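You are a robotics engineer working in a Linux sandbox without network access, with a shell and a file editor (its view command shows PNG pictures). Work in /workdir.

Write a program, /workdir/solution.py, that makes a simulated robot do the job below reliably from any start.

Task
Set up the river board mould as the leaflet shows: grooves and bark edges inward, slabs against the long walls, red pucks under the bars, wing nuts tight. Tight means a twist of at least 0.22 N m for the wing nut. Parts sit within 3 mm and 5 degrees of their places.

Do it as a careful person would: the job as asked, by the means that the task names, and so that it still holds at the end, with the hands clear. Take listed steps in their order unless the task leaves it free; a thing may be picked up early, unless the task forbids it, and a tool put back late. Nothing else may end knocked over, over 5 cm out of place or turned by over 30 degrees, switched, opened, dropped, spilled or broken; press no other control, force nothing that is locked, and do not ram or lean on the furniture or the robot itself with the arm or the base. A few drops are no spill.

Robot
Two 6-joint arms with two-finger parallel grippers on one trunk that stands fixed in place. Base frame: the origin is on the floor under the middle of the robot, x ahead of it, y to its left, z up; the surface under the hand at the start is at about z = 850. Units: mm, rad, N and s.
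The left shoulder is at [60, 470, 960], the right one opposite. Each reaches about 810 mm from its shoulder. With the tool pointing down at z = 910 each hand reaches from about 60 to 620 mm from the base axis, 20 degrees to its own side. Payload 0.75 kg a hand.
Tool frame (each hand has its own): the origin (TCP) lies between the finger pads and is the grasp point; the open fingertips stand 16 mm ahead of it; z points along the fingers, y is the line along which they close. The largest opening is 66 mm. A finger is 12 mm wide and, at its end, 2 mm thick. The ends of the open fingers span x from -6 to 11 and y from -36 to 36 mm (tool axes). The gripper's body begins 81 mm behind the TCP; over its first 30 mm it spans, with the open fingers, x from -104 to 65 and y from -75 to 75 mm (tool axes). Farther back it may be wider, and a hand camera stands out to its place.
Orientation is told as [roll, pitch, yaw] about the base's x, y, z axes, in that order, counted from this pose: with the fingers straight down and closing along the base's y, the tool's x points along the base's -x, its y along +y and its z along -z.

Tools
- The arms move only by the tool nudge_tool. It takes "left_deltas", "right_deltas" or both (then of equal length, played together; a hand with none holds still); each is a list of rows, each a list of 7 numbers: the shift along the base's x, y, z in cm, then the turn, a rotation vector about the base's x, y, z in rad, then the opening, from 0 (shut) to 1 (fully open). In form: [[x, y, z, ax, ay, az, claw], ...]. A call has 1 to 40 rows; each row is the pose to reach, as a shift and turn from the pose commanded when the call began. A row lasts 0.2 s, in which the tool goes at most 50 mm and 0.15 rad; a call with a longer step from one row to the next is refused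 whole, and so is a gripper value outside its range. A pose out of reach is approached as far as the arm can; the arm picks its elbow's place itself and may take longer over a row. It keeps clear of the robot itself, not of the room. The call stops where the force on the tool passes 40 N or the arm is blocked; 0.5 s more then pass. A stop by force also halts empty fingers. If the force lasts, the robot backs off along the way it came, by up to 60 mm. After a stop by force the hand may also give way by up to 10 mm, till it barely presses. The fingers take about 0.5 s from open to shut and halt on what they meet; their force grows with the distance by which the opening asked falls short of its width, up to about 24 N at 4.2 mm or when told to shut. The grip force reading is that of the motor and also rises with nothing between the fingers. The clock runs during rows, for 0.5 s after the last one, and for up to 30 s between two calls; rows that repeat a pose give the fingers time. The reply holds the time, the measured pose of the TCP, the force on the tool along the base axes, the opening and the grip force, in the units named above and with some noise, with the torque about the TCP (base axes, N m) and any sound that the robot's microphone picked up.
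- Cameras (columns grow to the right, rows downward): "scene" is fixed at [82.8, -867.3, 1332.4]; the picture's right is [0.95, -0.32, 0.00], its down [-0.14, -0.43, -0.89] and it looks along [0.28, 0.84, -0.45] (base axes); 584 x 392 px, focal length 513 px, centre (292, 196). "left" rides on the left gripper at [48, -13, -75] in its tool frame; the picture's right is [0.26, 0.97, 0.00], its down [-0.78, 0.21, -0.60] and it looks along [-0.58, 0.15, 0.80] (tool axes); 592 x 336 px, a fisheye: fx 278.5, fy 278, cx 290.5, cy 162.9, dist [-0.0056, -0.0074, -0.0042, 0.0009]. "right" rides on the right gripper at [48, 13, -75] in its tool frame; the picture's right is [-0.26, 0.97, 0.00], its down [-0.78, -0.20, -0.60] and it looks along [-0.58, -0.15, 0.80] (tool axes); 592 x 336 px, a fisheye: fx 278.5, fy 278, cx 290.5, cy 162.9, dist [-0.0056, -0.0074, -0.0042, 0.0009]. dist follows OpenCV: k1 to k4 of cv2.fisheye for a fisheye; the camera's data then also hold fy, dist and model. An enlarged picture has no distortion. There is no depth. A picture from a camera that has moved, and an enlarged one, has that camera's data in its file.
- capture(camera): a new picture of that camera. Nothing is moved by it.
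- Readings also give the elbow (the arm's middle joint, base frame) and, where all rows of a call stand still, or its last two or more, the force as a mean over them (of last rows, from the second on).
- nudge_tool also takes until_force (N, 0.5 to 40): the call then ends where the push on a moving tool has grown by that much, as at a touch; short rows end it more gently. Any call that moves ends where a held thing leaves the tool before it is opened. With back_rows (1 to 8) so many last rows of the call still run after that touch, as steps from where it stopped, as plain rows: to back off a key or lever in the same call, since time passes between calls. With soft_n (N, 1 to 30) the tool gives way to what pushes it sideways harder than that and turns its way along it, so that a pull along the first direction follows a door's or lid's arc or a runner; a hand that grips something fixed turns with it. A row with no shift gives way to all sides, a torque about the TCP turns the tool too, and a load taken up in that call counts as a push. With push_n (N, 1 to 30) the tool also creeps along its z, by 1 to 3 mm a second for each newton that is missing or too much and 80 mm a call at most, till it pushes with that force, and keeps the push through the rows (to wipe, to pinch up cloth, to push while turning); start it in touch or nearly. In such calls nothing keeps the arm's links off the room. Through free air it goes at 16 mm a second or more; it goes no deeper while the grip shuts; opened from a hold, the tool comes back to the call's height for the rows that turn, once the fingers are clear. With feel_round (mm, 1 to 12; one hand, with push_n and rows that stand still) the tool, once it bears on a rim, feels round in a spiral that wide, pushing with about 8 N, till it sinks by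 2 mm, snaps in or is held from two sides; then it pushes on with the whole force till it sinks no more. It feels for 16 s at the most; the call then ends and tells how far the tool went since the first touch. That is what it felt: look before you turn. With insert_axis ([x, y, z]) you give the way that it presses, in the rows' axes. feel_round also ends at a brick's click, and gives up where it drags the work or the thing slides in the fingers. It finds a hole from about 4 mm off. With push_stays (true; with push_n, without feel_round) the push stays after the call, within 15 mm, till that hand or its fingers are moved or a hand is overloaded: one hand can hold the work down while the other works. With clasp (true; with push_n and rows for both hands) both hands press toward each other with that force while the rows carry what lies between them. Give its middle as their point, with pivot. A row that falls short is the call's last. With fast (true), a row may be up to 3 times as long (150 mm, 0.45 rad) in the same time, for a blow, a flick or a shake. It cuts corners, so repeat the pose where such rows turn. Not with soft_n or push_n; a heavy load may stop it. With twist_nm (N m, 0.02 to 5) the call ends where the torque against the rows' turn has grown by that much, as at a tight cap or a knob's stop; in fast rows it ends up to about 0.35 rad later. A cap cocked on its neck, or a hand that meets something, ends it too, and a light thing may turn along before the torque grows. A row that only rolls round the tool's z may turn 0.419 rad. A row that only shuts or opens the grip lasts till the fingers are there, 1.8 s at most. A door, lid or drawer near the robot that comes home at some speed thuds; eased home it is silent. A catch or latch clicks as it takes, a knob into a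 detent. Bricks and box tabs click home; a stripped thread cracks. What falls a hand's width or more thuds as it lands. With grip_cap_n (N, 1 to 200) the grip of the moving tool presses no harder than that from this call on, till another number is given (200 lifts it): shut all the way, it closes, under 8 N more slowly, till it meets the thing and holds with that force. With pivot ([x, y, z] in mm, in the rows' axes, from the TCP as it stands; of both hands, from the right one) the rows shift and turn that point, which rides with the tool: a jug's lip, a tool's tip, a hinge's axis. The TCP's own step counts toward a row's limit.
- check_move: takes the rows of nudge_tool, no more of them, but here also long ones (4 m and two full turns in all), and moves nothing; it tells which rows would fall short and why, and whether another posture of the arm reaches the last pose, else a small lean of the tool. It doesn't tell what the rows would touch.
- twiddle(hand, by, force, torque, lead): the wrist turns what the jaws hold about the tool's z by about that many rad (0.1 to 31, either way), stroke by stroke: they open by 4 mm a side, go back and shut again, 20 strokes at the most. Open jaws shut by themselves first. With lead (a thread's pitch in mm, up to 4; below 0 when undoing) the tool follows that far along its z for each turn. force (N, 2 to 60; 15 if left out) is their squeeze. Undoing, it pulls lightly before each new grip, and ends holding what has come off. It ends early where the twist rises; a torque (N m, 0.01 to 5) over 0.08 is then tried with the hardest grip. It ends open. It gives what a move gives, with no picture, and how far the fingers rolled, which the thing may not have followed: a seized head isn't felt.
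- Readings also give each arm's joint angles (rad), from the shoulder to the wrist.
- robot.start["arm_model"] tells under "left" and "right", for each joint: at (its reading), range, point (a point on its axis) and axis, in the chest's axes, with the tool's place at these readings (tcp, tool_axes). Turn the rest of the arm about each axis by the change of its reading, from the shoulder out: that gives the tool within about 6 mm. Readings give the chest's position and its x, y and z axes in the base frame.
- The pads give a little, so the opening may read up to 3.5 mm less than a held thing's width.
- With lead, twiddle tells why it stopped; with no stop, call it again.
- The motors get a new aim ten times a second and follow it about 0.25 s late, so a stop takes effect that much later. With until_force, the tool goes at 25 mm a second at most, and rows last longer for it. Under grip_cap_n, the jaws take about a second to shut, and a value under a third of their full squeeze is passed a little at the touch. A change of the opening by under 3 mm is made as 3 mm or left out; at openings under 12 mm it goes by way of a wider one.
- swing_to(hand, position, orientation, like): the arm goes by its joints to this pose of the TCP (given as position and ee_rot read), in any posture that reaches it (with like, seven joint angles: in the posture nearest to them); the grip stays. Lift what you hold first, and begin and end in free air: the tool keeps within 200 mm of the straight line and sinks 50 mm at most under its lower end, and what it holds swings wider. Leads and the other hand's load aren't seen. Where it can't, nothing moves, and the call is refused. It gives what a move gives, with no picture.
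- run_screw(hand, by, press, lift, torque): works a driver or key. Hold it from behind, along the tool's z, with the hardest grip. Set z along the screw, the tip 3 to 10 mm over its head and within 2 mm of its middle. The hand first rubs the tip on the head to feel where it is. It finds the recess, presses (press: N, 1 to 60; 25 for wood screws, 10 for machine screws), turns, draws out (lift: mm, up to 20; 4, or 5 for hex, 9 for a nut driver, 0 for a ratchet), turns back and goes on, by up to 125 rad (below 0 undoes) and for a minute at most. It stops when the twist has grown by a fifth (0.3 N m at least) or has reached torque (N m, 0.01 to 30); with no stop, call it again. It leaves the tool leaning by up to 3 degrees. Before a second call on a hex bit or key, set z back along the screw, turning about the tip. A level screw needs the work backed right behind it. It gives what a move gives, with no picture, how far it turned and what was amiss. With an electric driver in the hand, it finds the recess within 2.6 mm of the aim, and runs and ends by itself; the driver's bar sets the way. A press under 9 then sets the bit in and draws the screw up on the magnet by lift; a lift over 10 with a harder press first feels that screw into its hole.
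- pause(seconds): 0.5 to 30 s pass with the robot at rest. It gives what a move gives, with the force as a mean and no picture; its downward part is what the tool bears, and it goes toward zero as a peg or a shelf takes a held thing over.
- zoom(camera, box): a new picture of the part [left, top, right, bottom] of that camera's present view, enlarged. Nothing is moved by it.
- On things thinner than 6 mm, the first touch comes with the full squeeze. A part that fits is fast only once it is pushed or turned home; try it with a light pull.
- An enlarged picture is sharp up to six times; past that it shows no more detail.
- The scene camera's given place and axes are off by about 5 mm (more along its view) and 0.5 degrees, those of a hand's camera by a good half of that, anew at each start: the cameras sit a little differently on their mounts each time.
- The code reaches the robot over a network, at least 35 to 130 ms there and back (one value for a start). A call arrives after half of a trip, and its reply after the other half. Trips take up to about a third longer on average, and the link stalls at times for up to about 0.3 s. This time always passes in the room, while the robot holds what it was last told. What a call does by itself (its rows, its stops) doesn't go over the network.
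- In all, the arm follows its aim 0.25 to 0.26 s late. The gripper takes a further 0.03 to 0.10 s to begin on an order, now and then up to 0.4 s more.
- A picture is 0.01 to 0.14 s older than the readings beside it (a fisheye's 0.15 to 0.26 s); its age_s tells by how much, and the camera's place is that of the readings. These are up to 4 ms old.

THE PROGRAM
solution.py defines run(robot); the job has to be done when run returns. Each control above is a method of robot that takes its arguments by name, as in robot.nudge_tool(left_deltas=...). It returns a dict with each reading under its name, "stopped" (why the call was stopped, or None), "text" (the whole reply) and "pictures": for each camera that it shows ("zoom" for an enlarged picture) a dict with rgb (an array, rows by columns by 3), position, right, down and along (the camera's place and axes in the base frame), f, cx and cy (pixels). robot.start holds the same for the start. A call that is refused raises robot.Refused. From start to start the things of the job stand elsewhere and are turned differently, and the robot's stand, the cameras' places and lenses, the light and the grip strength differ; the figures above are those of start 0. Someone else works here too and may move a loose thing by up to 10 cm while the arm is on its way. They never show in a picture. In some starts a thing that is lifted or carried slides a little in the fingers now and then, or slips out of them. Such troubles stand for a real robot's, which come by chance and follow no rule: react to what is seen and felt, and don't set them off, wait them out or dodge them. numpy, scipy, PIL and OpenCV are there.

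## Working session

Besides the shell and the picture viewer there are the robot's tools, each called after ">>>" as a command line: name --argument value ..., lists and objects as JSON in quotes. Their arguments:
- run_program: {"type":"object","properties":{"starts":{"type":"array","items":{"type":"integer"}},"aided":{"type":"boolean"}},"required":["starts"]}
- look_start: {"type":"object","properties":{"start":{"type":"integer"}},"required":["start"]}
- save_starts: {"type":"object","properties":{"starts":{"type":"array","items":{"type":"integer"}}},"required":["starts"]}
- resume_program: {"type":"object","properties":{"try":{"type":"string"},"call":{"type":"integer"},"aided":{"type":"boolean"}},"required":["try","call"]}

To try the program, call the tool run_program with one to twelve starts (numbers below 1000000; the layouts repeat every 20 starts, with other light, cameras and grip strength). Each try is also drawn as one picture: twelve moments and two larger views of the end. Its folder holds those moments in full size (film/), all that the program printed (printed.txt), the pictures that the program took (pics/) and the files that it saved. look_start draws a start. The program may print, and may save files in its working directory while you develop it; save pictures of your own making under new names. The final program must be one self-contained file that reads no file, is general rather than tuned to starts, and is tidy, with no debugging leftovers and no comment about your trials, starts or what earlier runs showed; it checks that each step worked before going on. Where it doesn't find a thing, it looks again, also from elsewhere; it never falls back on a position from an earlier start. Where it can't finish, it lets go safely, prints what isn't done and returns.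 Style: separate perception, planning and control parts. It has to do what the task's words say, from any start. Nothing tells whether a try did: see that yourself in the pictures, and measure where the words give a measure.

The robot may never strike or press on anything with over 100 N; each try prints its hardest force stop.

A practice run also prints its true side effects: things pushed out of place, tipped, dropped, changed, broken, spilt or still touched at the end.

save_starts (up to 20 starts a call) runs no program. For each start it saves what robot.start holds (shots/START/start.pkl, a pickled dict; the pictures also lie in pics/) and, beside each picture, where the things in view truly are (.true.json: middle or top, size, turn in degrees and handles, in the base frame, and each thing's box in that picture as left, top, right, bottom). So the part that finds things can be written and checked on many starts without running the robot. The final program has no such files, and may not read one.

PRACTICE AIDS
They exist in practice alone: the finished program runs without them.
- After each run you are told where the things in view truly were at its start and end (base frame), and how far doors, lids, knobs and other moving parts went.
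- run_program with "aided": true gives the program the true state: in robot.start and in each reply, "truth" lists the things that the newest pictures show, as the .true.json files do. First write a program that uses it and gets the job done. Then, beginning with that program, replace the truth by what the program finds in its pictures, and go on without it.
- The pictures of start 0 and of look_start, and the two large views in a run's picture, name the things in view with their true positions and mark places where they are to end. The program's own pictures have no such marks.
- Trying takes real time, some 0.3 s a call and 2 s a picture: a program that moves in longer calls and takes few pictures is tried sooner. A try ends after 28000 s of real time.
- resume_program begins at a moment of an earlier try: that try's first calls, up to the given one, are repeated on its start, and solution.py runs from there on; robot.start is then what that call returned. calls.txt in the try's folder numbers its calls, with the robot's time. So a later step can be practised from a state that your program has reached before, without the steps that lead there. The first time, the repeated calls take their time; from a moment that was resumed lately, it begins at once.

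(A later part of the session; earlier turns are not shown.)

```bash
cd /workdir && cat src/i_plan.py
```

```text
from h_space import *
# ======================================================================================
# Planning 2: where each part belongs, and the grasps and stopovers that take it there
# ======================================================================================

FLIPPED, ON_END = rot(EX * np.pi), rot(EY * np.pi / 2)
SLAB_Y = STUD_Y - LONG_WALL[1] / 2 - SLAB_BACK
SLAB_GAP = 23.0
BAR_TOP = LONG_WALL[2] + BAR[2]
NUT_START = STUD_TOP - 9.0


def alike(kind, T, period=None):
    """The poses in which a part looks the same as at T."""
    turns = [rot_z(yaw) for yaw in np.arange(0, 2 * np.pi - 0.01, period or kind.period or 15 * DEG)]
    if kind in (END, CLAMP):
        turns += [R @ FLIPPED for R in turns]
    return T[..., None, :, :] @ np.array([turned(np.eye(4), R, kind.shape.centre * EZ) for R in turns])


class Place:
    """Where a part belongs in the mould's frame. It is set down at the offset from there, straight
    down from the height entry."""

    def __init__(self, kind, position, yaw, entry, offset=(0, 0, 0)):
        self.kind, self.T, self.entry, self.offset = kind, pose(position, rot_z(yaw)), entry, np.array(offset, float)
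        self.retouches = 0

    def poses(self, mould):
        """All poses that the part may be set down in."""
        return alike(self.kind, mould @ shifted(self.T, self.offset), 15 * DEG if self.kind is NUT else None)


def leaflet():
    """The places to fill, step by step."""
    sides, corners = (-1, 1), list(itertools.product((-1, 1), (1, -1)))
    return [[Place(LONG, (0, y * STUD_Y, 0), np.pi * (y > 0), STUD_TOP) for y in sides],
            [Place(END, (x * (GROOVE[0] + GROOVE[1]) / 2, 0, 0), np.pi / 2, LONG_WALL[2]) for x in sides],
            [Place(kind, (0, y * SLAB_Y, 0), np.pi * (y > 0), END_WALL[2], (0, -y * SLAB_GAP, 0))
             for kind, y in ((WALNUT_SLAB, -1), (ASH_SLAB, 1))],
            [Place(PUCK, (x * STUD_X, y * PUCK_Y, SLAB_HEIGHT), 0, 10) for x, y in corners],
            [Place(CLAMP, (x * STUD_X, 0, LONG_WALL[2]), np.pi / 2, STUD_TOP - LONG_WALL[2]) for x in sides],
            [Place(WASHER, (x * STUD_X, y * STUD_Y, BAR_TOP), 0, STUD_TOP - BAR_TOP) for x, y in corners],
            [Place(NUT, (x * STUD_X, y * STUD_Y, BAR_TOP + WASHER_HEIGHT), 0, STUD_TOP - NUT_START,
                   (0, 0, NUT_START - BAR_TOP - WASHER_HEIGHT)) for x, y in corners]]


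def misplacement(mould, part, place):
    """The step from a place to a part's pose, in the mould's axes. Turns that don't show are left out."""
    poses = alike(part.kind, place.T)
    steps = np.array([step_between(T, inv(mould) @ part.T) for T in poses])
    step = steps[np.linalg.norm(steps[:, 3:], axis=1).argmin()]
    return step * [1, 1, 1, 1, 1, part.shape.radius > 50]


def pinches(kind):
    """The ways to pinch a part: the point between the pads, the line along which they close, the
    width there, and how far the fingertips reach past the point."""
    if kind is LONG:
        return [((x, 0, 28), EY, LONG_WALL[1], 8) for x in range(-60, 61, 15)]
    if kind is END:
        return [((x, 0, 20), axis, width, 4) for x in (-55, -25, 0, 25, 55) for axis, width in ((EY, END_WALL[1]), (EZ, END_WALL[2]))]
    if kind in (ASH_SLAB, WALNUT_SLAB):
        widths = ASH_WIDTHS if kind is ASH_SLAB else WALNUT_WIDTHS
        xs = np.linspace(-SLAB_LENGTH / 2, SLAB_LENGTH / 2, len(widths))
        return [((xs[i], widths[i] / 2 - SLAB_BACK, 17), EY, widths[i], 5) for i in range(5, len(widths) - 5)
                if abs(widths[i + 1] - widths[i - 1]) < 3]
    if kind is CLAMP:
        return [((x, 0, 8), EY, BAR[1], 4) for x in range(0, 46, 15)]
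    if kind is NUT:
        return [((0, 0, 6.5), EY, 2 * HUB_RADIUS, 3.5), ((0, 0, 16), EX, 2 * WING[2][0], 4)]
    radius, height = (PUCK_RADIUS, PUCK_HEIGHT) if kind is PUCK else (WASHER_RADIUS, WASHER_HEIGHT)
    return [((0, 0, height / 2), EY, 2 * radius, 3.5)]


@functools.lru_cache(maxsize=None)
class Grasps:
    """The tool's poses in a part's frame, with the point and width pinched and a cost for the twist in the grip."""

    def __init__(self, kind):
        rows = []
        leans = range(-180, 180, 15) if kind is END else range(-60, 61, 5) if kind is NUT else range(-40, 41, 5)
        for (point, closing, width, sink), side, lean in itertools.product(pinches(kind), (1, -1) if kind.period == 2 * np.pi or kind is CLAMP else (1,), leans):
            z = rot(closing * lean * DEG) @ (-EY if closing[2] else -EZ)
            R = np.c_[np.cross(side * closing, z), side * closing, z]
            T = pose(point - R @ (TIP - [0.3, 0, sink]), R)
            body = apply(T, gripper_clouds(round(width))[1])
            if min(solid.distance(body).min() for solid in kind.shape.solids) > 4:
                rows.append((T, point, width, 2 * (kind.mass * point[0] / 16) ** 2 + (point[0] / 100) ** 2 + 3 * (kind is NUT and width > 20)))
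        self.poses, self.points, self.widths, self.costs = map(np.array, zip(*rows))


def lean_cost(tool_z, tool_x):
    """Steep tools and steep views from the camera are preferred."""
    lean, sight = (np.arccos(np.clip(-v[..., 2], -1, 1)) for v in (tool_z, 0.9 * tool_z - 0.436 * tool_x))
    return np.where(lean < 62 * DEG, 2 * lean ** 2 + sight ** 2, np.inf)


def fitting(relief, kind, tools, openings, wedging):
    """How well open grippers fit in among the things: a cost, and how far each has to rise to clear the support."""
    costs, lifts = np.zeros(len(tools)), np.zeros(len(tools))
    openings = np.minimum(np.rint(openings), FULL_OPENING)
    for opening in np.unique(openings):
        some = openings == opening
        fingers, body = (apply(tools[some], cloud) for cloud in gripper_clouds(opening))
        lift = np.maximum(relief.rise(fingers, 1.5) + (0 if kind is WASHER else 2), 0)
        tight = 0.5 * (relief.rise(fingers, 3) > lift + 1) + 0.4 * (relief.rise(fingers, 6) > lift + 1) \
            + 1.0 * (relief.rise(body, 12) + 12 > lift)
        if wedging:
            wedged = np.maximum(relief.rise(apply(tools[some], blade_cloud(opening)), 1.5) + 2, 3)
            tight, lift = tight + 3 * (lift >= 6), np.where(lift < 6, lift, wedged)
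        costs[some] = np.where((lift < 6) & (relief.rise(body, 6) + 5 < lift), tight + 0.05 * lift, np.inf)
        lifts[some] = lift
    return costs, lifts


def tool_costs(hand, relief, kind, tools, entry, openings, wedging=False):
    """What it costs a hand to come straight down from the height entry to each of the poses, and the rises."""
    costs, lifts = lean_cost(tools[:, :3, 2], tools[:, :3, 0]), np.zeros(len(tools))
    costs[np.linalg.norm(hand.chain.wrist(tools), axis=1) > sum(hand.chain.lengths[1:3]) + 15] = np.inf
    some = np.isfinite(costs)
    if some.any():
        costs[some] += np.maximum(*(strain(hand.chain, hand.angles_for(lifted(tools[some], height))) for height in (0, entry)))
        some = np.isfinite(costs)
        tight, lifts[some] = fitting(relief, kind, tools[some], openings[some], wedging)
        costs[some] += tight
    return costs, lifts


class Options:
    """What each hand's grasps cost on a part, with the tool's poses and openings. Of the part's
    poses, the skews about its length and the gaps beside it, the best one counts."""

    def __init__(self, hands, relief, kind, poses, entry, gaps, skews=(0,), wedging=False):
        grasps, tried = Grasps(kind), []
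        count = len(grasps.costs)
        for skew, (rank, gap) in itertools.product(skews, enumerate(gaps)):
            tools = (poses[:, None] @ turned(grasps.poses, rot(EX * skew), grasps.points.mean(0))).reshape(-1, 4, 4)
            openings = np.tile(np.minimum(grasps.widths + 2 * gap + 45 * abs(skew), FULL_OPENING), len(poses))
            extra = np.where(np.abs(poses[:, 2, :3] @ grasps.poses[:, :3, 1].T) < 0.15, grasps.costs, np.inf).ravel() \
                + 15 * skew ** 2 + 1.5 * bool(skew) + 0.6 * rank
            tried.append((tools, openings, extra, np.full(len(extra), bool(skew))))
        tools, openings, extra, skewed = map(np.concatenate, zip(*tried))
        some, rows = np.isfinite(extra), []
        for hand in hands:
            costs, lifts = extra.copy(), np.zeros(len(extra))
            more, lifts[some] = tool_costs(hand, relief, kind, tools[some], entry, openings[some], wedging)
            costs[some] += more
            best = costs.reshape(-1, count).argmin(0) * count + np.arange(count)
            rows.append((costs[best], lifted(tools[best], lifts[best]), openings[best], poses[best // count % len(poses)], skewed[best]))
        self.costs, self.tools, self.openings, self.poses, self.skewed = map(np.concatenate, zip(*rows))


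def least_costs(hands, kind, poses):
    """Lower bounds of the costs of all grasps, for each of many sets of poses."""
    grasps = Grasps(kind)
    xs, ys, zs = (np.einsum('paij,gj->pagi', poses[..., :3, :3], grasps.poses[:, :3, i]).astype(np.float32) for i in range(3))
    costs, bounds = np.where(np.abs(ys[..., 2]) < 0.15, grasps.costs + lean_cost(zs, xs), np.inf), []
    for hand in hands:
        wrists = apply(poses, apply(grasps.poses, [0, 0, -hand.chain.lengths[5]])) - hand.chain.shoulder
        spare = sum(hand.chain.lengths[1:3]) - np.linalg.norm(wrists, axis=-1)
        bounds.append((costs + np.where(spare > 3, 2 * np.maximum(1 - spare / 35, 0) ** 2, np.inf)).min(1))
    return np.hstack(bounds)


def stopovers(scene, part):
    """Poses in which a part can be put down for a while, on the board or on what is already in place."""
    kind, mould = part.kind, scene.plate.T
    relief = Relief(scene.board, [p for p in scene.parts if p is not part])
    support = Relief(scene.board, [p for p in scene.parts if p.place or p is scene.plate])
    rests = [UPRIGHT] + [ON_END] * bool(kind is END and abs(part.T[2, 1]) > 0.7)
    spots = box_corners((-330, -230, -110, -40, 0, 40, 110, 230, 280, 330), (-85, -47, 0, 47), (0,))
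    grid = box_corners(np.linspace(-1, 1, 41 if kind.shape.radius > 50 else 9), np.linspace(-1, 1, 9), (0,))
    frames = (mould @ pose(spots[:, None], axis_turns(2, np.arange(0, kind.period + 0.01 - 15 * DEG * bool(kind.period), 15 * DEG)))).reshape(-1, 4, 4)
    corners = (grid[:, None, :2] * box_corners((-1, 1), (-1, 1), (0,))[:, :2]).min(-1) > (0.45 if kind.shape.radius > 50 else 0.9)
    found = []
    for R in rests:
        footprints = apply(frames, grid * (np.ptp(kind.shape.corners @ R.T, axis=0) / 2 + (5 if R is UPRIGHT else 18)))
        borne = support.at(footprints) > relief.at(footprints, 6).max(1)[:, None] - 0.9
        steady = (borne[..., None] & corners).any(1).all(1)
        found += [lifted(frame @ kind.resting(R, 0), np.median(support.at(points)[bears]) - frame[2, 3])
                  for frame, points, bears in zip(frames[steady], footprints[steady], borne[steady])]
    return np.array(found).reshape(-1, 4, 4)


class Move:
    """One hand picks a part up and puts it down in a place, or else at a stopover."""

    def __init__(self, part, hands, start, choice, place, stopover, cost):
        grasps = Grasps(part.kind)
        h, g = divmod(choice, len(grasps.costs))
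        self.part, self.hand, self.place, self.stopover, self.cost = part, hands[h], place, stopover, cost
        self.opening, self.width = start.openings[choice], grasps.widths[g]
        self.grasp = inv(part.T) @ start.tools[choice]
        labels = inv(part.T) @ start.poses[choice]
        self.point, self.closing = apply(labels, grasps.points[g]), labels[:3, :3] @ grasps.poses[g, :3, 1]


class Planner:
    """Finds the first move of the cheapest way, by at most two stopovers, from a part's pose to one of the places."""

    STOPOVER = 5.0

    def __init__(self, scene, kind, places):
        self.scene, self.mould, self.kind, self.hands, self.places = scene, scene.plate.T, kind, scene.hands, places
        self.parts = [p for p in scene.parts if p.kind is kind and not p.place]
        relief = Relief(scene.board, [p for p in scene.parts if p not in self.parts])
        self.ends = np.array([self._end_costs(relief, place) for place in places])

    def _end_costs(self, relief, place):
        costs = Options(self.hands, relief, self.kind, place.poses(self.mould), place.entry + 8, (3,)).costs
        if self.kind is NUT:
            grasps = Grasps(NUT)
            costs += np.tile(np.where(grasps.widths < 20, 8 * np.arccos(-grasps.poses[:, 2, 2]) ** 2, np.inf), len(self.hands))
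        return costs

    def _start(self, relief, part):
        skews = np.arange(-24, 25, 8) * DEG if self.kind is LONG and part.T[2, 2] > 0.9 else (0,)
        options = Options(self.hands, relief, self.kind, alike(self.kind, part.T), 25, (7, 4, 3), skews, part.shape.radius > 50)
        options.costs += np.random.default_rng(part.setbacks).random(len(options.costs)) * max(part.setbacks - 1, 0)
        return options

    def _direct(self, part, start):
        totals = self.ends + np.where(start.skewed, np.inf, start.costs)
        place, choice = np.unravel_index(totals.argmin(), totals.shape)
        return Move(part, self.hands, start, choice, self.places[place], None, totals.min())

    def _by_stopover(self, part, start, limit):
        """The best move to a stopover, if the whole way costs less than the limit. Stopovers are
        rated by lower bounds, and checked in full only when they are on the best way."""
        relief = Relief(self.scene.board, [p for p in self.scene.parts if p is not part])
        poses = alike(self.kind, stopovers(self.scene, part))
        costs, checked, last = least_costs(self.hands, self.kind, poses), np.zeros(len(poses), bool), self.ends.min(0)
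        while len(poses):
            one = (costs + last).min(1) + self.STOPOVER
            onward = costs + one[:, None]
            two = (costs + onward.min(0)).min(1) + self.STOPOVER
            totals = (costs + start.costs).min(1) + np.minimum(one, two)
            first = totals.argmin()
            if totals[first] >= limit:
                break
            needed = [first] + [(onward + costs[first]).min(1).argmin()] * bool(two[first] < one[first])
            if checked[needed].all():
                return Move(part, self.hands, start, (costs[first] + start.costs).argmin(), None, poses[first, 0], totals[first])
            for i in needed:
                if not checked[i]:
                    exact = Options(self.hands, relief, self.kind, poses[i], 25, (7,)).costs
                    costs[i], checked[i] = np.maximum(exact - 0.5, costs[i]), True
        return None

    def next_move(self):
        """The move to make next, or None if no part can be brought to a place."""
        relief, starts, best = Relief(self.scene.board, self.scene.parts), {}, None
        for part in sorted(self.parts, key=lambda part: norm(part.at - self.mould[:3, 3])):
            starts[part] = self._start(relief, part)
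            move = self._direct(part, starts[part])
            best = move if best is None or move.cost < best.cost else best
            if best.cost < self.ends.min() + 1.5:
                break
        for part, start in sorted(starts.items(), key=lambda item: item[1].costs.min()):
            if start.costs.min() + self.ends.min() + self.STOPOVER + 2 < best.cost:
                best = self._by_stopover(part, start, best.cost - 1) or best
        return best if best and np.isfinite(best.cost) else None


def best_release(hand, relief, poses, entry):
    """Of the poses for the held part, the one that suits the hand best, and its cost."""
    tools = poses @ inv(hand.part.grip)
    costs = tool_costs(hand, relief, hand.part.kind, tools, entry, np.full(len(tools), hand.opening + 5))[0]
    return min(zip(poses, costs), key=lambda option: option[1], default=(None, np.inf))


def steep_poses(hand, point, leans):
    """Poses of the tool with its tip at a point, leaning towards the shoulder and rolled every way."""
    turns, leans = (a.ravel() for a in np.meshgrid(np.arange(-165, 166, 15) * DEG, leans))
    R = rot_z(heading(point - hand.chain.shoulder)) @ axis_turns(1, -leans) @ axis_turns(2, turns) @ TOOL_DOWN
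    return pose(point - R @ TIP, R)


def slab_gaps(mould, slab):
    """How far the two ends of a slab's sawn edge are from its long wall."""
    ends = apply(inv(mould @ slab.place.T) @ slab.T, [(x * SLAB_LENGTH / 2, -SLAB_BACK, 0) for x in (-1, 1)])
    return ends[:, 1] + SLAB_BACK


def plan_push(hands, relief, mould, slab):
    """The hand, its pose in the river and the way to go, to push a slab against its long wall."""
    gaps, widths = slab_gaps(mould, slab), ASH_WIDTHS if slab.kind is ASH_SLAB else WALNUT_WIDTHS
    x = 70 * (gaps[1] - gaps[0]) / max(gaps.sum(), 1.0) + (-4 if slab.kind is ASH_SLAB else -2)
    bark = np.interp(x, np.linspace(-SLAB_LENGTH / 2, SLAB_LENGTH / 2, len(widths)), widths) - SLAB_BACK
    direction, options = -(mould @ slab.place.T)[:3, 1], []
    for hand, away in itertools.product(hands, (9, 13, 17)):
        tools = steep_poses(hand, apply(slab.T, (x, bark + away, SLAB_HEIGHT - 11)), np.arange(0, 41, 5) * DEG)
        costs, lifts = tool_costs(hand, relief, slab.kind, tools, 40, np.zeros(len(tools)))
        costs += strain(hand.chain, hand.angles_for(shifted(tools, direction * (gaps.mean() + away + 5)))) + 0.3 * lifts \
            + 0.5 * np.abs(np.sin(2 * np.arcsin(np.clip(tools[:, :3, 1] @ direction, -1, 1))))
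        options.append((costs.min(), hand, lifted(tools, lifts)[costs.argmin()], away))
    cost, hand, tool, away = min(options, key=lambda option: option[0])
    trace('   push plan', hand.name, cost, away, x, gaps)
    return (hand, tool, direction, np.interp(x, (-SLAB_LENGTH / 2, SLAB_LENGTH / 2), gaps), away) if np.isfinite(cost) else None


# How parts are led in. A row gives the shift along and across the part, the height of its lowest edge's middle over
# the entry, and the degrees by which its leading end and its leading side dip. The first row is the start, the others
# are steps from there. A level step ends at a touch.
STRAIGHT = [(0, 0, 3, 0, 0)]
INTO_GROOVES = [(-2.5, -3, 6, 1.5, 12), (0, 0, -12, 0, 0), (7, 0, 0, 0, 0), (0, 0, -2, -2, 0), (0, 6.5, 0, 0, 0),
                (0, 0, -7, 0.5, -7), (0, -0.5, -5, 0, -5)]
BETWEEN_WALLS = [(-4, 0, 10, 2.5, 0), (0, 0, -13, 0, 0), (9, 0, 0, 0, 0), (0, 0, -9, -2.5, 0), (-0.5, 0, -8, 0, 0)]
SPIRAL = [(r * np.cos(a), r * np.sin(a), 0) for r, a in zip(np.linspace(1.5, 4.5, 25), np.arange(25) * np.pi / 4)]


class Way:
    """How a kind of part goes into its place: the rows that lead it in, how closely it has to start,
    how far from its middle the points lie that have to meet the mould, and its play once it is in."""

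    def __init__(self, kind, rows, tolerance, reach, play):
        self.kind, self.start, self.steps = kind, np.array(rows[0], float), np.array(rows[1:], float)
        self.tolerance, self.play, self.keys = tolerance, play, np.array([[-reach, 0, 0], [reach, 0, 0]], float)

    def pose(self, T, row, ends=1, sides=1):
        """The part's pose at a row, where T is its pose at the entry."""
        along, size = T[:3, 0] * ends, np.ptp(self.kind.shape.corners, axis=0)
        across = np.cross(EZ, along) * sides
        edge = apply(T, self.kind.shape.centre) - EZ * size[2] / 2 + across * size[1] / 2
        x, y, z, pitch, roll = row
        return shifted(turned(T, rot(np.cross(EZ, along * pitch + across * roll) * DEG), edge), along * x + across * y + EZ * z)


WAYS = {way.kind: way for way in (
    Way(LONG, STRAIGHT, 0.9, STUD_X, 0.4), Way(END, INTO_GROOVES, 1.4, END_WALL[0] / 2, 0.5),
    Way(ASH_SLAB, BETWEEN_WALLS, 2.0, SLAB_LENGTH / 2, 1.5), Way(WALNUT_SLAB, BETWEEN_WALLS, 2.0, SLAB_LENGTH / 2, 1.5),
    Way(PUCK, STRAIGHT, 0.9, 0, 1.2), Way(CLAMP, STRAIGHT, 1.1, STUD_Y, 0.6), Way(WASHER, STRAIGHT, 0.7, 0, 0.4),
    Way(NUT, STRAIGHT, 0.7, 0, 0.3))}
```

```bash
cd /workdir && cat src/f_scene.py src/e_arm.py
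```

```text
from e_arm import *
# ======================================================================================
# Perception 2: one Kalman filter over the errors of both arms and the poses of all parts
# ======================================================================================


class Hand:
    """Where an arm's tool and camera truly are: its chain, corrected by estimated errors."""

    JOINT, BASE, WRIST, MOUNT, DRIFT = (slice(a, b) for a, b in ((0, 22), (22, 25), (25, 31), (31, 37), (37, 43)))
    DRIFT_SPREAD = spread(0.35, 0.1)
    PRIOR = block_diag(np.diag((np.r_[1, 1, 1, 2.5, 2.5, 2.5, [0.25] * 6, 0.1, 0.2, 0.4, 0.4, 0.08, 0.15, 0.6, 0.6,
                                      0.25, 0.25] * DEG) ** 2),
                       np.eye(3) * 3.0 ** 2, spread(1.5, 1.0), spread(2.5, 0.3), DRIFT_SPREAD)

    def __init__(self, start, name):
        self.name, self.chain = name, Chain(start, name)
        self.errors = np.zeros(len(self.PRIOR))
        self.given_mount = inv(pose_from_readings(start, name)) @ pose_from_picture(start['pictures'][name])
        self.lens = start['pictures'][name]
        self.part = None
        self.read(start)
        self.drift_angles = self.angles

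    def read(self, readings):
        self.angles = self.chain.angles_from(readings)
        self.opening = readings[self.name + '_width']

    def shift(self, step):
        self.errors = self.errors + step

    def _torques(self, frames, mass, centre, last=5):
        _, points, axes = frames
        return (np.cross(centre[..., None, :] - points, -EZ) * axes).sum(-1) * (np.arange(6) <= last) * mass * 0.00981

    def own_torques(self, angles):
        """What the arm's own weight does to each joint, roughly, in N m."""
        T, points, _ = frames = self.chain.frames(angles)
        return self._torques(frames, 0.8, points[..., 1:3, :].mean(-2), 1) + self._torques(frames, 0.8, points[..., 2:5:2, :].mean(-2), 2) \
            + self._torques(frames, 0.9, apply(T, (-10, 0, -110)))

    def load_torques(self, angles):
        """What the weight of the held part does to each joint, in N m."""
        if not self.part:
            return np.zeros(angles.shape)
        frames = self.chain.frames(angles)
        return self._torques(frames, self.part.kind.mass, apply(frames[0] @ self.part.grip, self.part.shape.centre))

    def _joint_terms(self, angles):
        """What the joints' errors grow with: offsets, angles, own weight, the load, and play in the wrist."""
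        own, load = self.own_torques(angles), self.load_torques(angles)
        causes = [(np.ones(angles.shape), 0, 6), (angles - self.chain.home, 0, 6), (own - [0, 6, 4, 0, 0, 0], 1, 5), (load, 1, 5),
                  (np.tanh((own + load) / 0.1), 3, 5)]
        return np.concatenate([(size[..., None] * np.eye(6))[..., first:end] for size, first, end in causes], -1)

    def fade(self, angles):
        """How much of the error that the last picture left unexplained still holds at these angles."""
        return np.exp(-np.linalg.norm(angles - self.drift_angles, axis=-1) / 0.5)

    def tool_at(self, angles):
        T = self.chain.forward(angles + self._joint_terms(angles) @ self.errors[self.JOINT])
        T = T @ stepped(np.eye(4), self.errors[self.WRIST])
        return stepped(shifted(T, self.errors[self.BASE]), np.multiply.outer(self.fade(angles), self.errors[self.DRIFT]))

    def tool_rates(self, angles):
        terms = self._joint_terms(angles)
        joints = self.chain.jacobian(angles + terms @ self.errors[self.JOINT]) @ terms
        return np.c_[joints, np.eye(6, 3), own_axes(self.tool_at(angles)), np.zeros((6, 6)), np.eye(6) * self.fade(angles)]

    def angles_for(self, T):
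        """The joint readings at which the tool is truly at T."""
        angles = self.chain.inverse(T)
        for _ in range(3):
            angles = self.chain.inverse(T @ inv(self.tool_at(angles)) @ self.chain.forward(angles))
        return angles

    @property
    def tool(self):
        return self.tool_at(self.angles)

    @property
    def mount(self):
        return stepped(self.given_mount, self.errors[self.MOUNT])

    def gripper(self, T=None, opening=None):
        opening = self.opening if opening is None else opening
        return Body('gripper', gripper_shape(round(max(opening, 0), 1)), self.tool if T is None else T)


class Part(Body):
    """A thing of the kit. While a hand holds it, grip is its pose in that tool's frame. Once it is
    in its place, it goes wherever its base goes."""

    def __init__(self, kind, T):
        super().__init__(kind.name, kind.shape, T)
        self.kind, self.hand, self.grip, self.base, self.place = kind, None, None, None, None
        self.setbacks, self.tight = 0, False

    def shift(self, step):
        if self.hand:
            self.grip = stepped(self.grip, step)
        else:
            self.T = stepped(self.T, step)


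class Shot(View):
    """A picture of a hand's camera, with the joint angles at which it was taken."""

    def __init__(self, hand, picture):
        super().__init__(picture, Frame(np.eye(4)))
        self.hand, self.opening, self.angles = hand, hand.opening, hand.angles
        self.refresh()

    def refresh(self):
        tool = self.hand.tool_at(self.angles)
        self.camera.T = tool @ self.hand.mount
        self.screens = [self.hand.gripper(tool, self.opening)]
        return self


class Scene:
    def __init__(self, start):
        self.blocks, self.covariance = {}, np.zeros((0, 0))
        self.hands = [Hand(start, name) for name in ('left', 'right')]
        for hand in self.hands:
            self.reset(hand, Hand.PRIOR)
        self.parts, self.plate, self.board_on_plate = [], None, np.eye(4)

    @property
    def board(self):
        """The frame of the board and the furniture, which is the mould's as long as that stays where it was."""
        return self.plate.T @ self.board_on_plate

    def reset(self, thing, covariance):
        """Forget what was known about a thing's error, or take a new thing in."""
        if thing not in self.blocks:
            self.blocks[thing] = slice(len(self.covariance), len(self.covariance) + len(covariance))
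            self.covariance = block_diag(self.covariance, covariance)
        block = self.blocks[thing]
        self.covariance[block], self.covariance[:, block] = 0, 0
        self.covariance[block, block] = covariance

    def loosen(self, part, covariance, pivot=None):
        """Allow for an unknown step of a part about a pivot, told in the tool's frame if it is held."""
        arm = np.eye(6) if pivot is None else lever(pivot, (part.grip if part.hand else part.T)[:3, 3])
        self.covariance[self.blocks[part], self.blocks[part]] += arm @ covariance @ arm.T

    def loosen_hand(self, hand, covariance):
        self._renew_drift(hand)
        self.covariance[self._drift_block(hand), self._drift_block(hand)] += covariance

    def add(self, part, covariance):
        self.parts.append(part)
        self.reset(part, covariance)
        return part

    def _tool_rates(self, hand, origin):
        rates = np.zeros((6, len(self.covariance)))
        rates[:, self.blocks[hand]] = lever(hand.tool[:3, 3], origin) @ hand.tool_rates(hand.angles)
        return rates

    def _part_rates(self, part):
        rates = self._tool_rates(part.hand, part.at) if part.hand else np.zeros((6, len(self.covariance)))
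        rates[:, self.blocks[part]] = own_axes(part.hand.tool) if part.hand else np.eye(6)
        if part.base:
            rates[:, self.blocks[part.base]] = lever(part.base.at, part.at)
        return rates

    def _redefine(self, part, rates):
        change = np.eye(len(self.covariance))
        change[self.blocks[part]] = rates
        self.covariance = change @ self.covariance @ change.T

    def attach(self, part, hand, grip):
        part.hand, part.grip, part.base, part.place, hand.part = hand, grip, None, None, part
        self.reset(part, spread(0.01, 0.01))
        self.follow_hands()

    def detach(self, part):
        self.follow_hands()
        self._redefine(part, self._part_rates(part))
        part.hand.part = None
        part.hand = part.grip = None

    def set_level(self, part, T):
        """Take it as known that a part has the height and the tilt of T."""
        centre = apply(part.T, part.shape.centre)
        part.T = turned(part.T, rot_between(part.T[:3, :3] @ T[2, :3], EZ), centre)
        part.T = lifted(part.T, apply(T, part.shape.centre)[2] - centre[2])
        rates = np.zeros((6, len(self.covariance)))
        rates[:, self.blocks[part]] = np.diag([1, 1, 0, 0, 0, 1])
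        self._redefine(part, rates)
        self.loosen(part, spread([0, 0, 0.3], [0.15, 0.15, 0]))

    def fix(self, part, base, place, T, play):
        """Take it that a part has been put in a place on its base: at T, give or take the play."""
        part.base, part.place, part.T = base, place, T
        self.reset(part, spread([play, play, 0.25], [0.1, 0.1, 60 * play / part.shape.radius]))

    def free(self, part):
        self._redefine(part, self._part_rates(part))
        part.base = part.place = None

    def remove(self, part):
        if part.hand:
            self.detach(part)
        self.parts.remove(part)

    def follow_hands(self):
        for hand in self.hands:
            if hand.part:
                hand.part.T = hand.tool @ hand.part.grip

    def _drift_block(self, hand):
        return slice(self.blocks[hand].start + Hand.DRIFT.start, self.blocks[hand].start + Hand.DRIFT.stop)

    def _renew_drift(self, hand):
        fade, block = hand.fade(hand.angles), self._drift_block(hand)
        self.covariance[block] *= fade
        self.covariance[:, block] *= fade
        self.covariance[block, block] += (1 - fade ** 2) * Hand.DRIFT_SPREAD
        hand.errors[Hand.DRIFT] *= fade
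        hand.drift_angles = hand.angles

    def catch_up(self, shot):
        """Allow for the hand's way since its last picture. Returns the covariance."""
        self._renew_drift(shot.hand)
        self.follow_hands()
        return self.covariance

    def fit(self, shot, parts=None, fingers=False, wide=False):
        """Fit a shot to the parts and the fingers. Nothing changes until the fit is accepted."""
        hand = shot.hand
        present, hand.angles = hand.angles, shot.angles
        self.catch_up(shot)
        shot.refresh()
        parts = [p for p in (self.parts if parts is None else parts) if shot.shows(apply(p.T, p.shape.cloud)).any()]
        twins = [Body(p.name, p.shape, p.T) for p in parts]
        rates = [self._tool_rates(hand, shot.eye)] + [self._part_rates(p) for p in parts]
        start = self.blocks[hand].start
        rates[0][:, start + Hand.MOUNT.start:start + Hand.MOUNT.stop] = own_axes(hand.tool)
        if fingers:
            twins.append(shot.screens.pop())
            rates.append(self._tool_rates(hand, twins[-1].at))
        rates = np.vstack(rates)
        flaws = block_diag(spread(0.02, 0.01), *[spread(b.shape.flaw, b.shape.flaw / max(b.shape.radius, 20) / DEG) for b in twins])
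        fit = Fit([shot], twins, [shot.camera, *twins], rates @ self.covariance @ rates.T + flaws,
                  [p for p in self.parts if p not in parts])
        fit.gain, fit.twins = self.covariance @ rates.T @ fit.stiffness, dict(zip(parts, twins))
        hand.angles = present
        return (fit.hunt() if wide else fit).settle()

    def accept(self, fit, trust=True):
        """Take a fit's steps over. Without trust they only give a better start for the next fit."""
        change = fit.gain @ fit.strayed()
        for thing, block in self.blocks.items():
            thing.shift(change[block])
        for part in self.parts:
            if part.base:
                part.shift(lever(part.base.at, part.at) @ change[self.blocks[part.base]])
        if trust:
            self.covariance -= fit.gain @ (fit.covariance - np.linalg.inv(fit.information)) @ fit.gain.T
            self.covariance = (self.covariance + self.covariance.T) / 2
        self.follow_hands()
from d_vision import *
# ======================================================================================
# Arm kinematics. Joint angles are told in one convention for both arms: waist, shoulder
# and elbow (positive pitches down), forearm roll, wrist pitch, wrist roll.
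# ======================================================================================

JOINTS = [0, 1, 3, 4, 5, 6]
JOINT_AXES = [2, 1, 1, 0, 1, 0]
FLANGE = rot(-EY * np.pi / 2) @ TOOL_DOWN
LEAST_BEND = 0.27


def axis_turns(axis, angles):
    """Rotation matrices about x, y or z (axis 0, 1 or 2) for an array of angles."""
    R = np.zeros((*np.shape(angles), 3, 3))
    i, j = (axis + 1) % 3, (axis + 2) % 3
    R[..., axis, axis] = 1
    R[..., i, i] = R[..., j, j] = np.cos(angles)
    R[..., j, i] = np.sin(angles)
    R[..., i, j] = -R[..., j, i]
    return R


def pose_from_readings(readings, hand):
    return pose(readings[hand + '_position'],
                Rotation.from_euler('xyz', readings[hand + '_ee_rot']).as_matrix() @ TOOL_DOWN)


def pose_from_picture(picture):
    axes = np.c_[picture['right'], picture['down'], picture['along']]
    return pose(picture['position'], Rotation.from_matrix(axes).as_matrix())


class Chain:
    """An arm as its readings tell it: two links and a spherical wrist."""

    def __init__(self, start, hand):
        model, self.hand = start['arm_model'][hand], hand
        chest = pose(start['chest position'], np.array(start['chest axes']).T)
        points = apply(chest, np.array(model['point'])[JOINTS])
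        tool = chest @ pose(model['tcp'], Rotation.from_matrix(np.array(model['tool_axes']).T).as_matrix())
        self.shoulder = points[1]
        self.lengths = [0, norm(points[2] - points[1]), norm(points[4] - points[2]), 0, 0, norm(tool[:3, 3] - points[4])]
        self.home, self.read_home = self.inverse(tool), np.array(model['at'])[JOINTS]
        axes = np.array(model['axis'])[JOINTS] @ chest[:3, :3].T
        self.signs = np.sign((self.frames(self.home)[2] * axes).sum(1))
        self.limits = np.sort(self.converted(np.array(model['range'])[JOINTS].T), 0)
        self.limits[0, 2], self.limits[0, 4] = LEAST_BEND, 0.2

    def converted(self, read):
        return self.home + self.signs * (read - self.read_home)

    def frames(self, angles):
        """The tool's pose, and each joint's point and axis."""
        R, at, points, axes = np.eye(3), np.broadcast_to(self.shoulder, (*angles.shape[:-1], 3)), [], []
        for i, (axis, length) in enumerate(zip(JOINT_AXES, self.lengths)):
            R = R @ axis_turns(axis, angles[..., i])
            points.append(at)
            axes.append(R[..., axis])
            at = at + R[..., 0] * length
        T = np.tile(np.eye(4), (*angles.shape[:-1], 1, 1))
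        T[..., :3, :3], T[..., :3, 3] = R @ FLANGE, at
        return T, np.stack(points, -2), np.stack(axes, -2)

    def forward(self, angles):
        return self.frames(angles)[0]

    def jacobian(self, angles):
        T, points, axes = self.frames(angles)
        return np.c_[np.cross(axes, T[:3, 3] - points), axes].T

    def wrist(self, T):
        """The wrist's place relative to the shoulder."""
        return T[..., :3, 3] - self.lengths[5] * T[..., :3, 2] - self.shoulder

    def inverse(self, T):
        """Joint angles for tool poses. Out of reach the elbow's bend is negative."""
        upper, fore = self.lengths[1:3]
        wrist = self.wrist(T)
        cosine = ((wrist ** 2).sum(-1) - upper ** 2 - fore ** 2) / (2 * upper * fore)
        bend = np.arccos(np.clip(cosine, -1, 1))
        waist = np.arctan2(wrist[..., 1], wrist[..., 0])
        shoulder = -np.arctan2(wrist[..., 2], np.hypot(wrist[..., 0], wrist[..., 1])) \
            - np.arctan2(fore * np.sin(bend), upper + fore * np.cos(bend))
        R = np.swapaxes(axis_turns(2, waist) @ axis_turns(1, shoulder + bend), -1, -2) @ T[..., :3, :3] @ FLANGE.T
        return np.stack([waist, shoulder, np.where(cosine > 1, 1 - cosine, bend),
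                         np.arctan2(R[..., 1, 0], -R[..., 2, 0]), np.arccos(np.clip(R[..., 0, 0], -1, 1)),
                         np.arctan2(R[..., 0, 1], R[..., 0, 2])], -1)

    def room(self, angles):
        """How far the joint nearest to its limit is from it."""
        return np.minimum(angles - self.limits[0], self.limits[1] - angles).min(-1)

    def angles_from(self, readings):
        """The joint angles that agree best with the joint readings and the tool's pose."""
        angles = self.converted(np.array(readings[self.hand + '_joint angles'])[JOINTS])
        weights = np.repeat([1 / 0.1, 1 / 0.001], 3)
        rates = self.jacobian(angles) * weights[:, None]
        misses = step_between(self.forward(angles), pose_from_readings(readings, self.hand)) * weights
        return angles + np.linalg.solve(rates.T @ rates + np.eye(6) / 0.0007 ** 2, rates.T @ misses)
```

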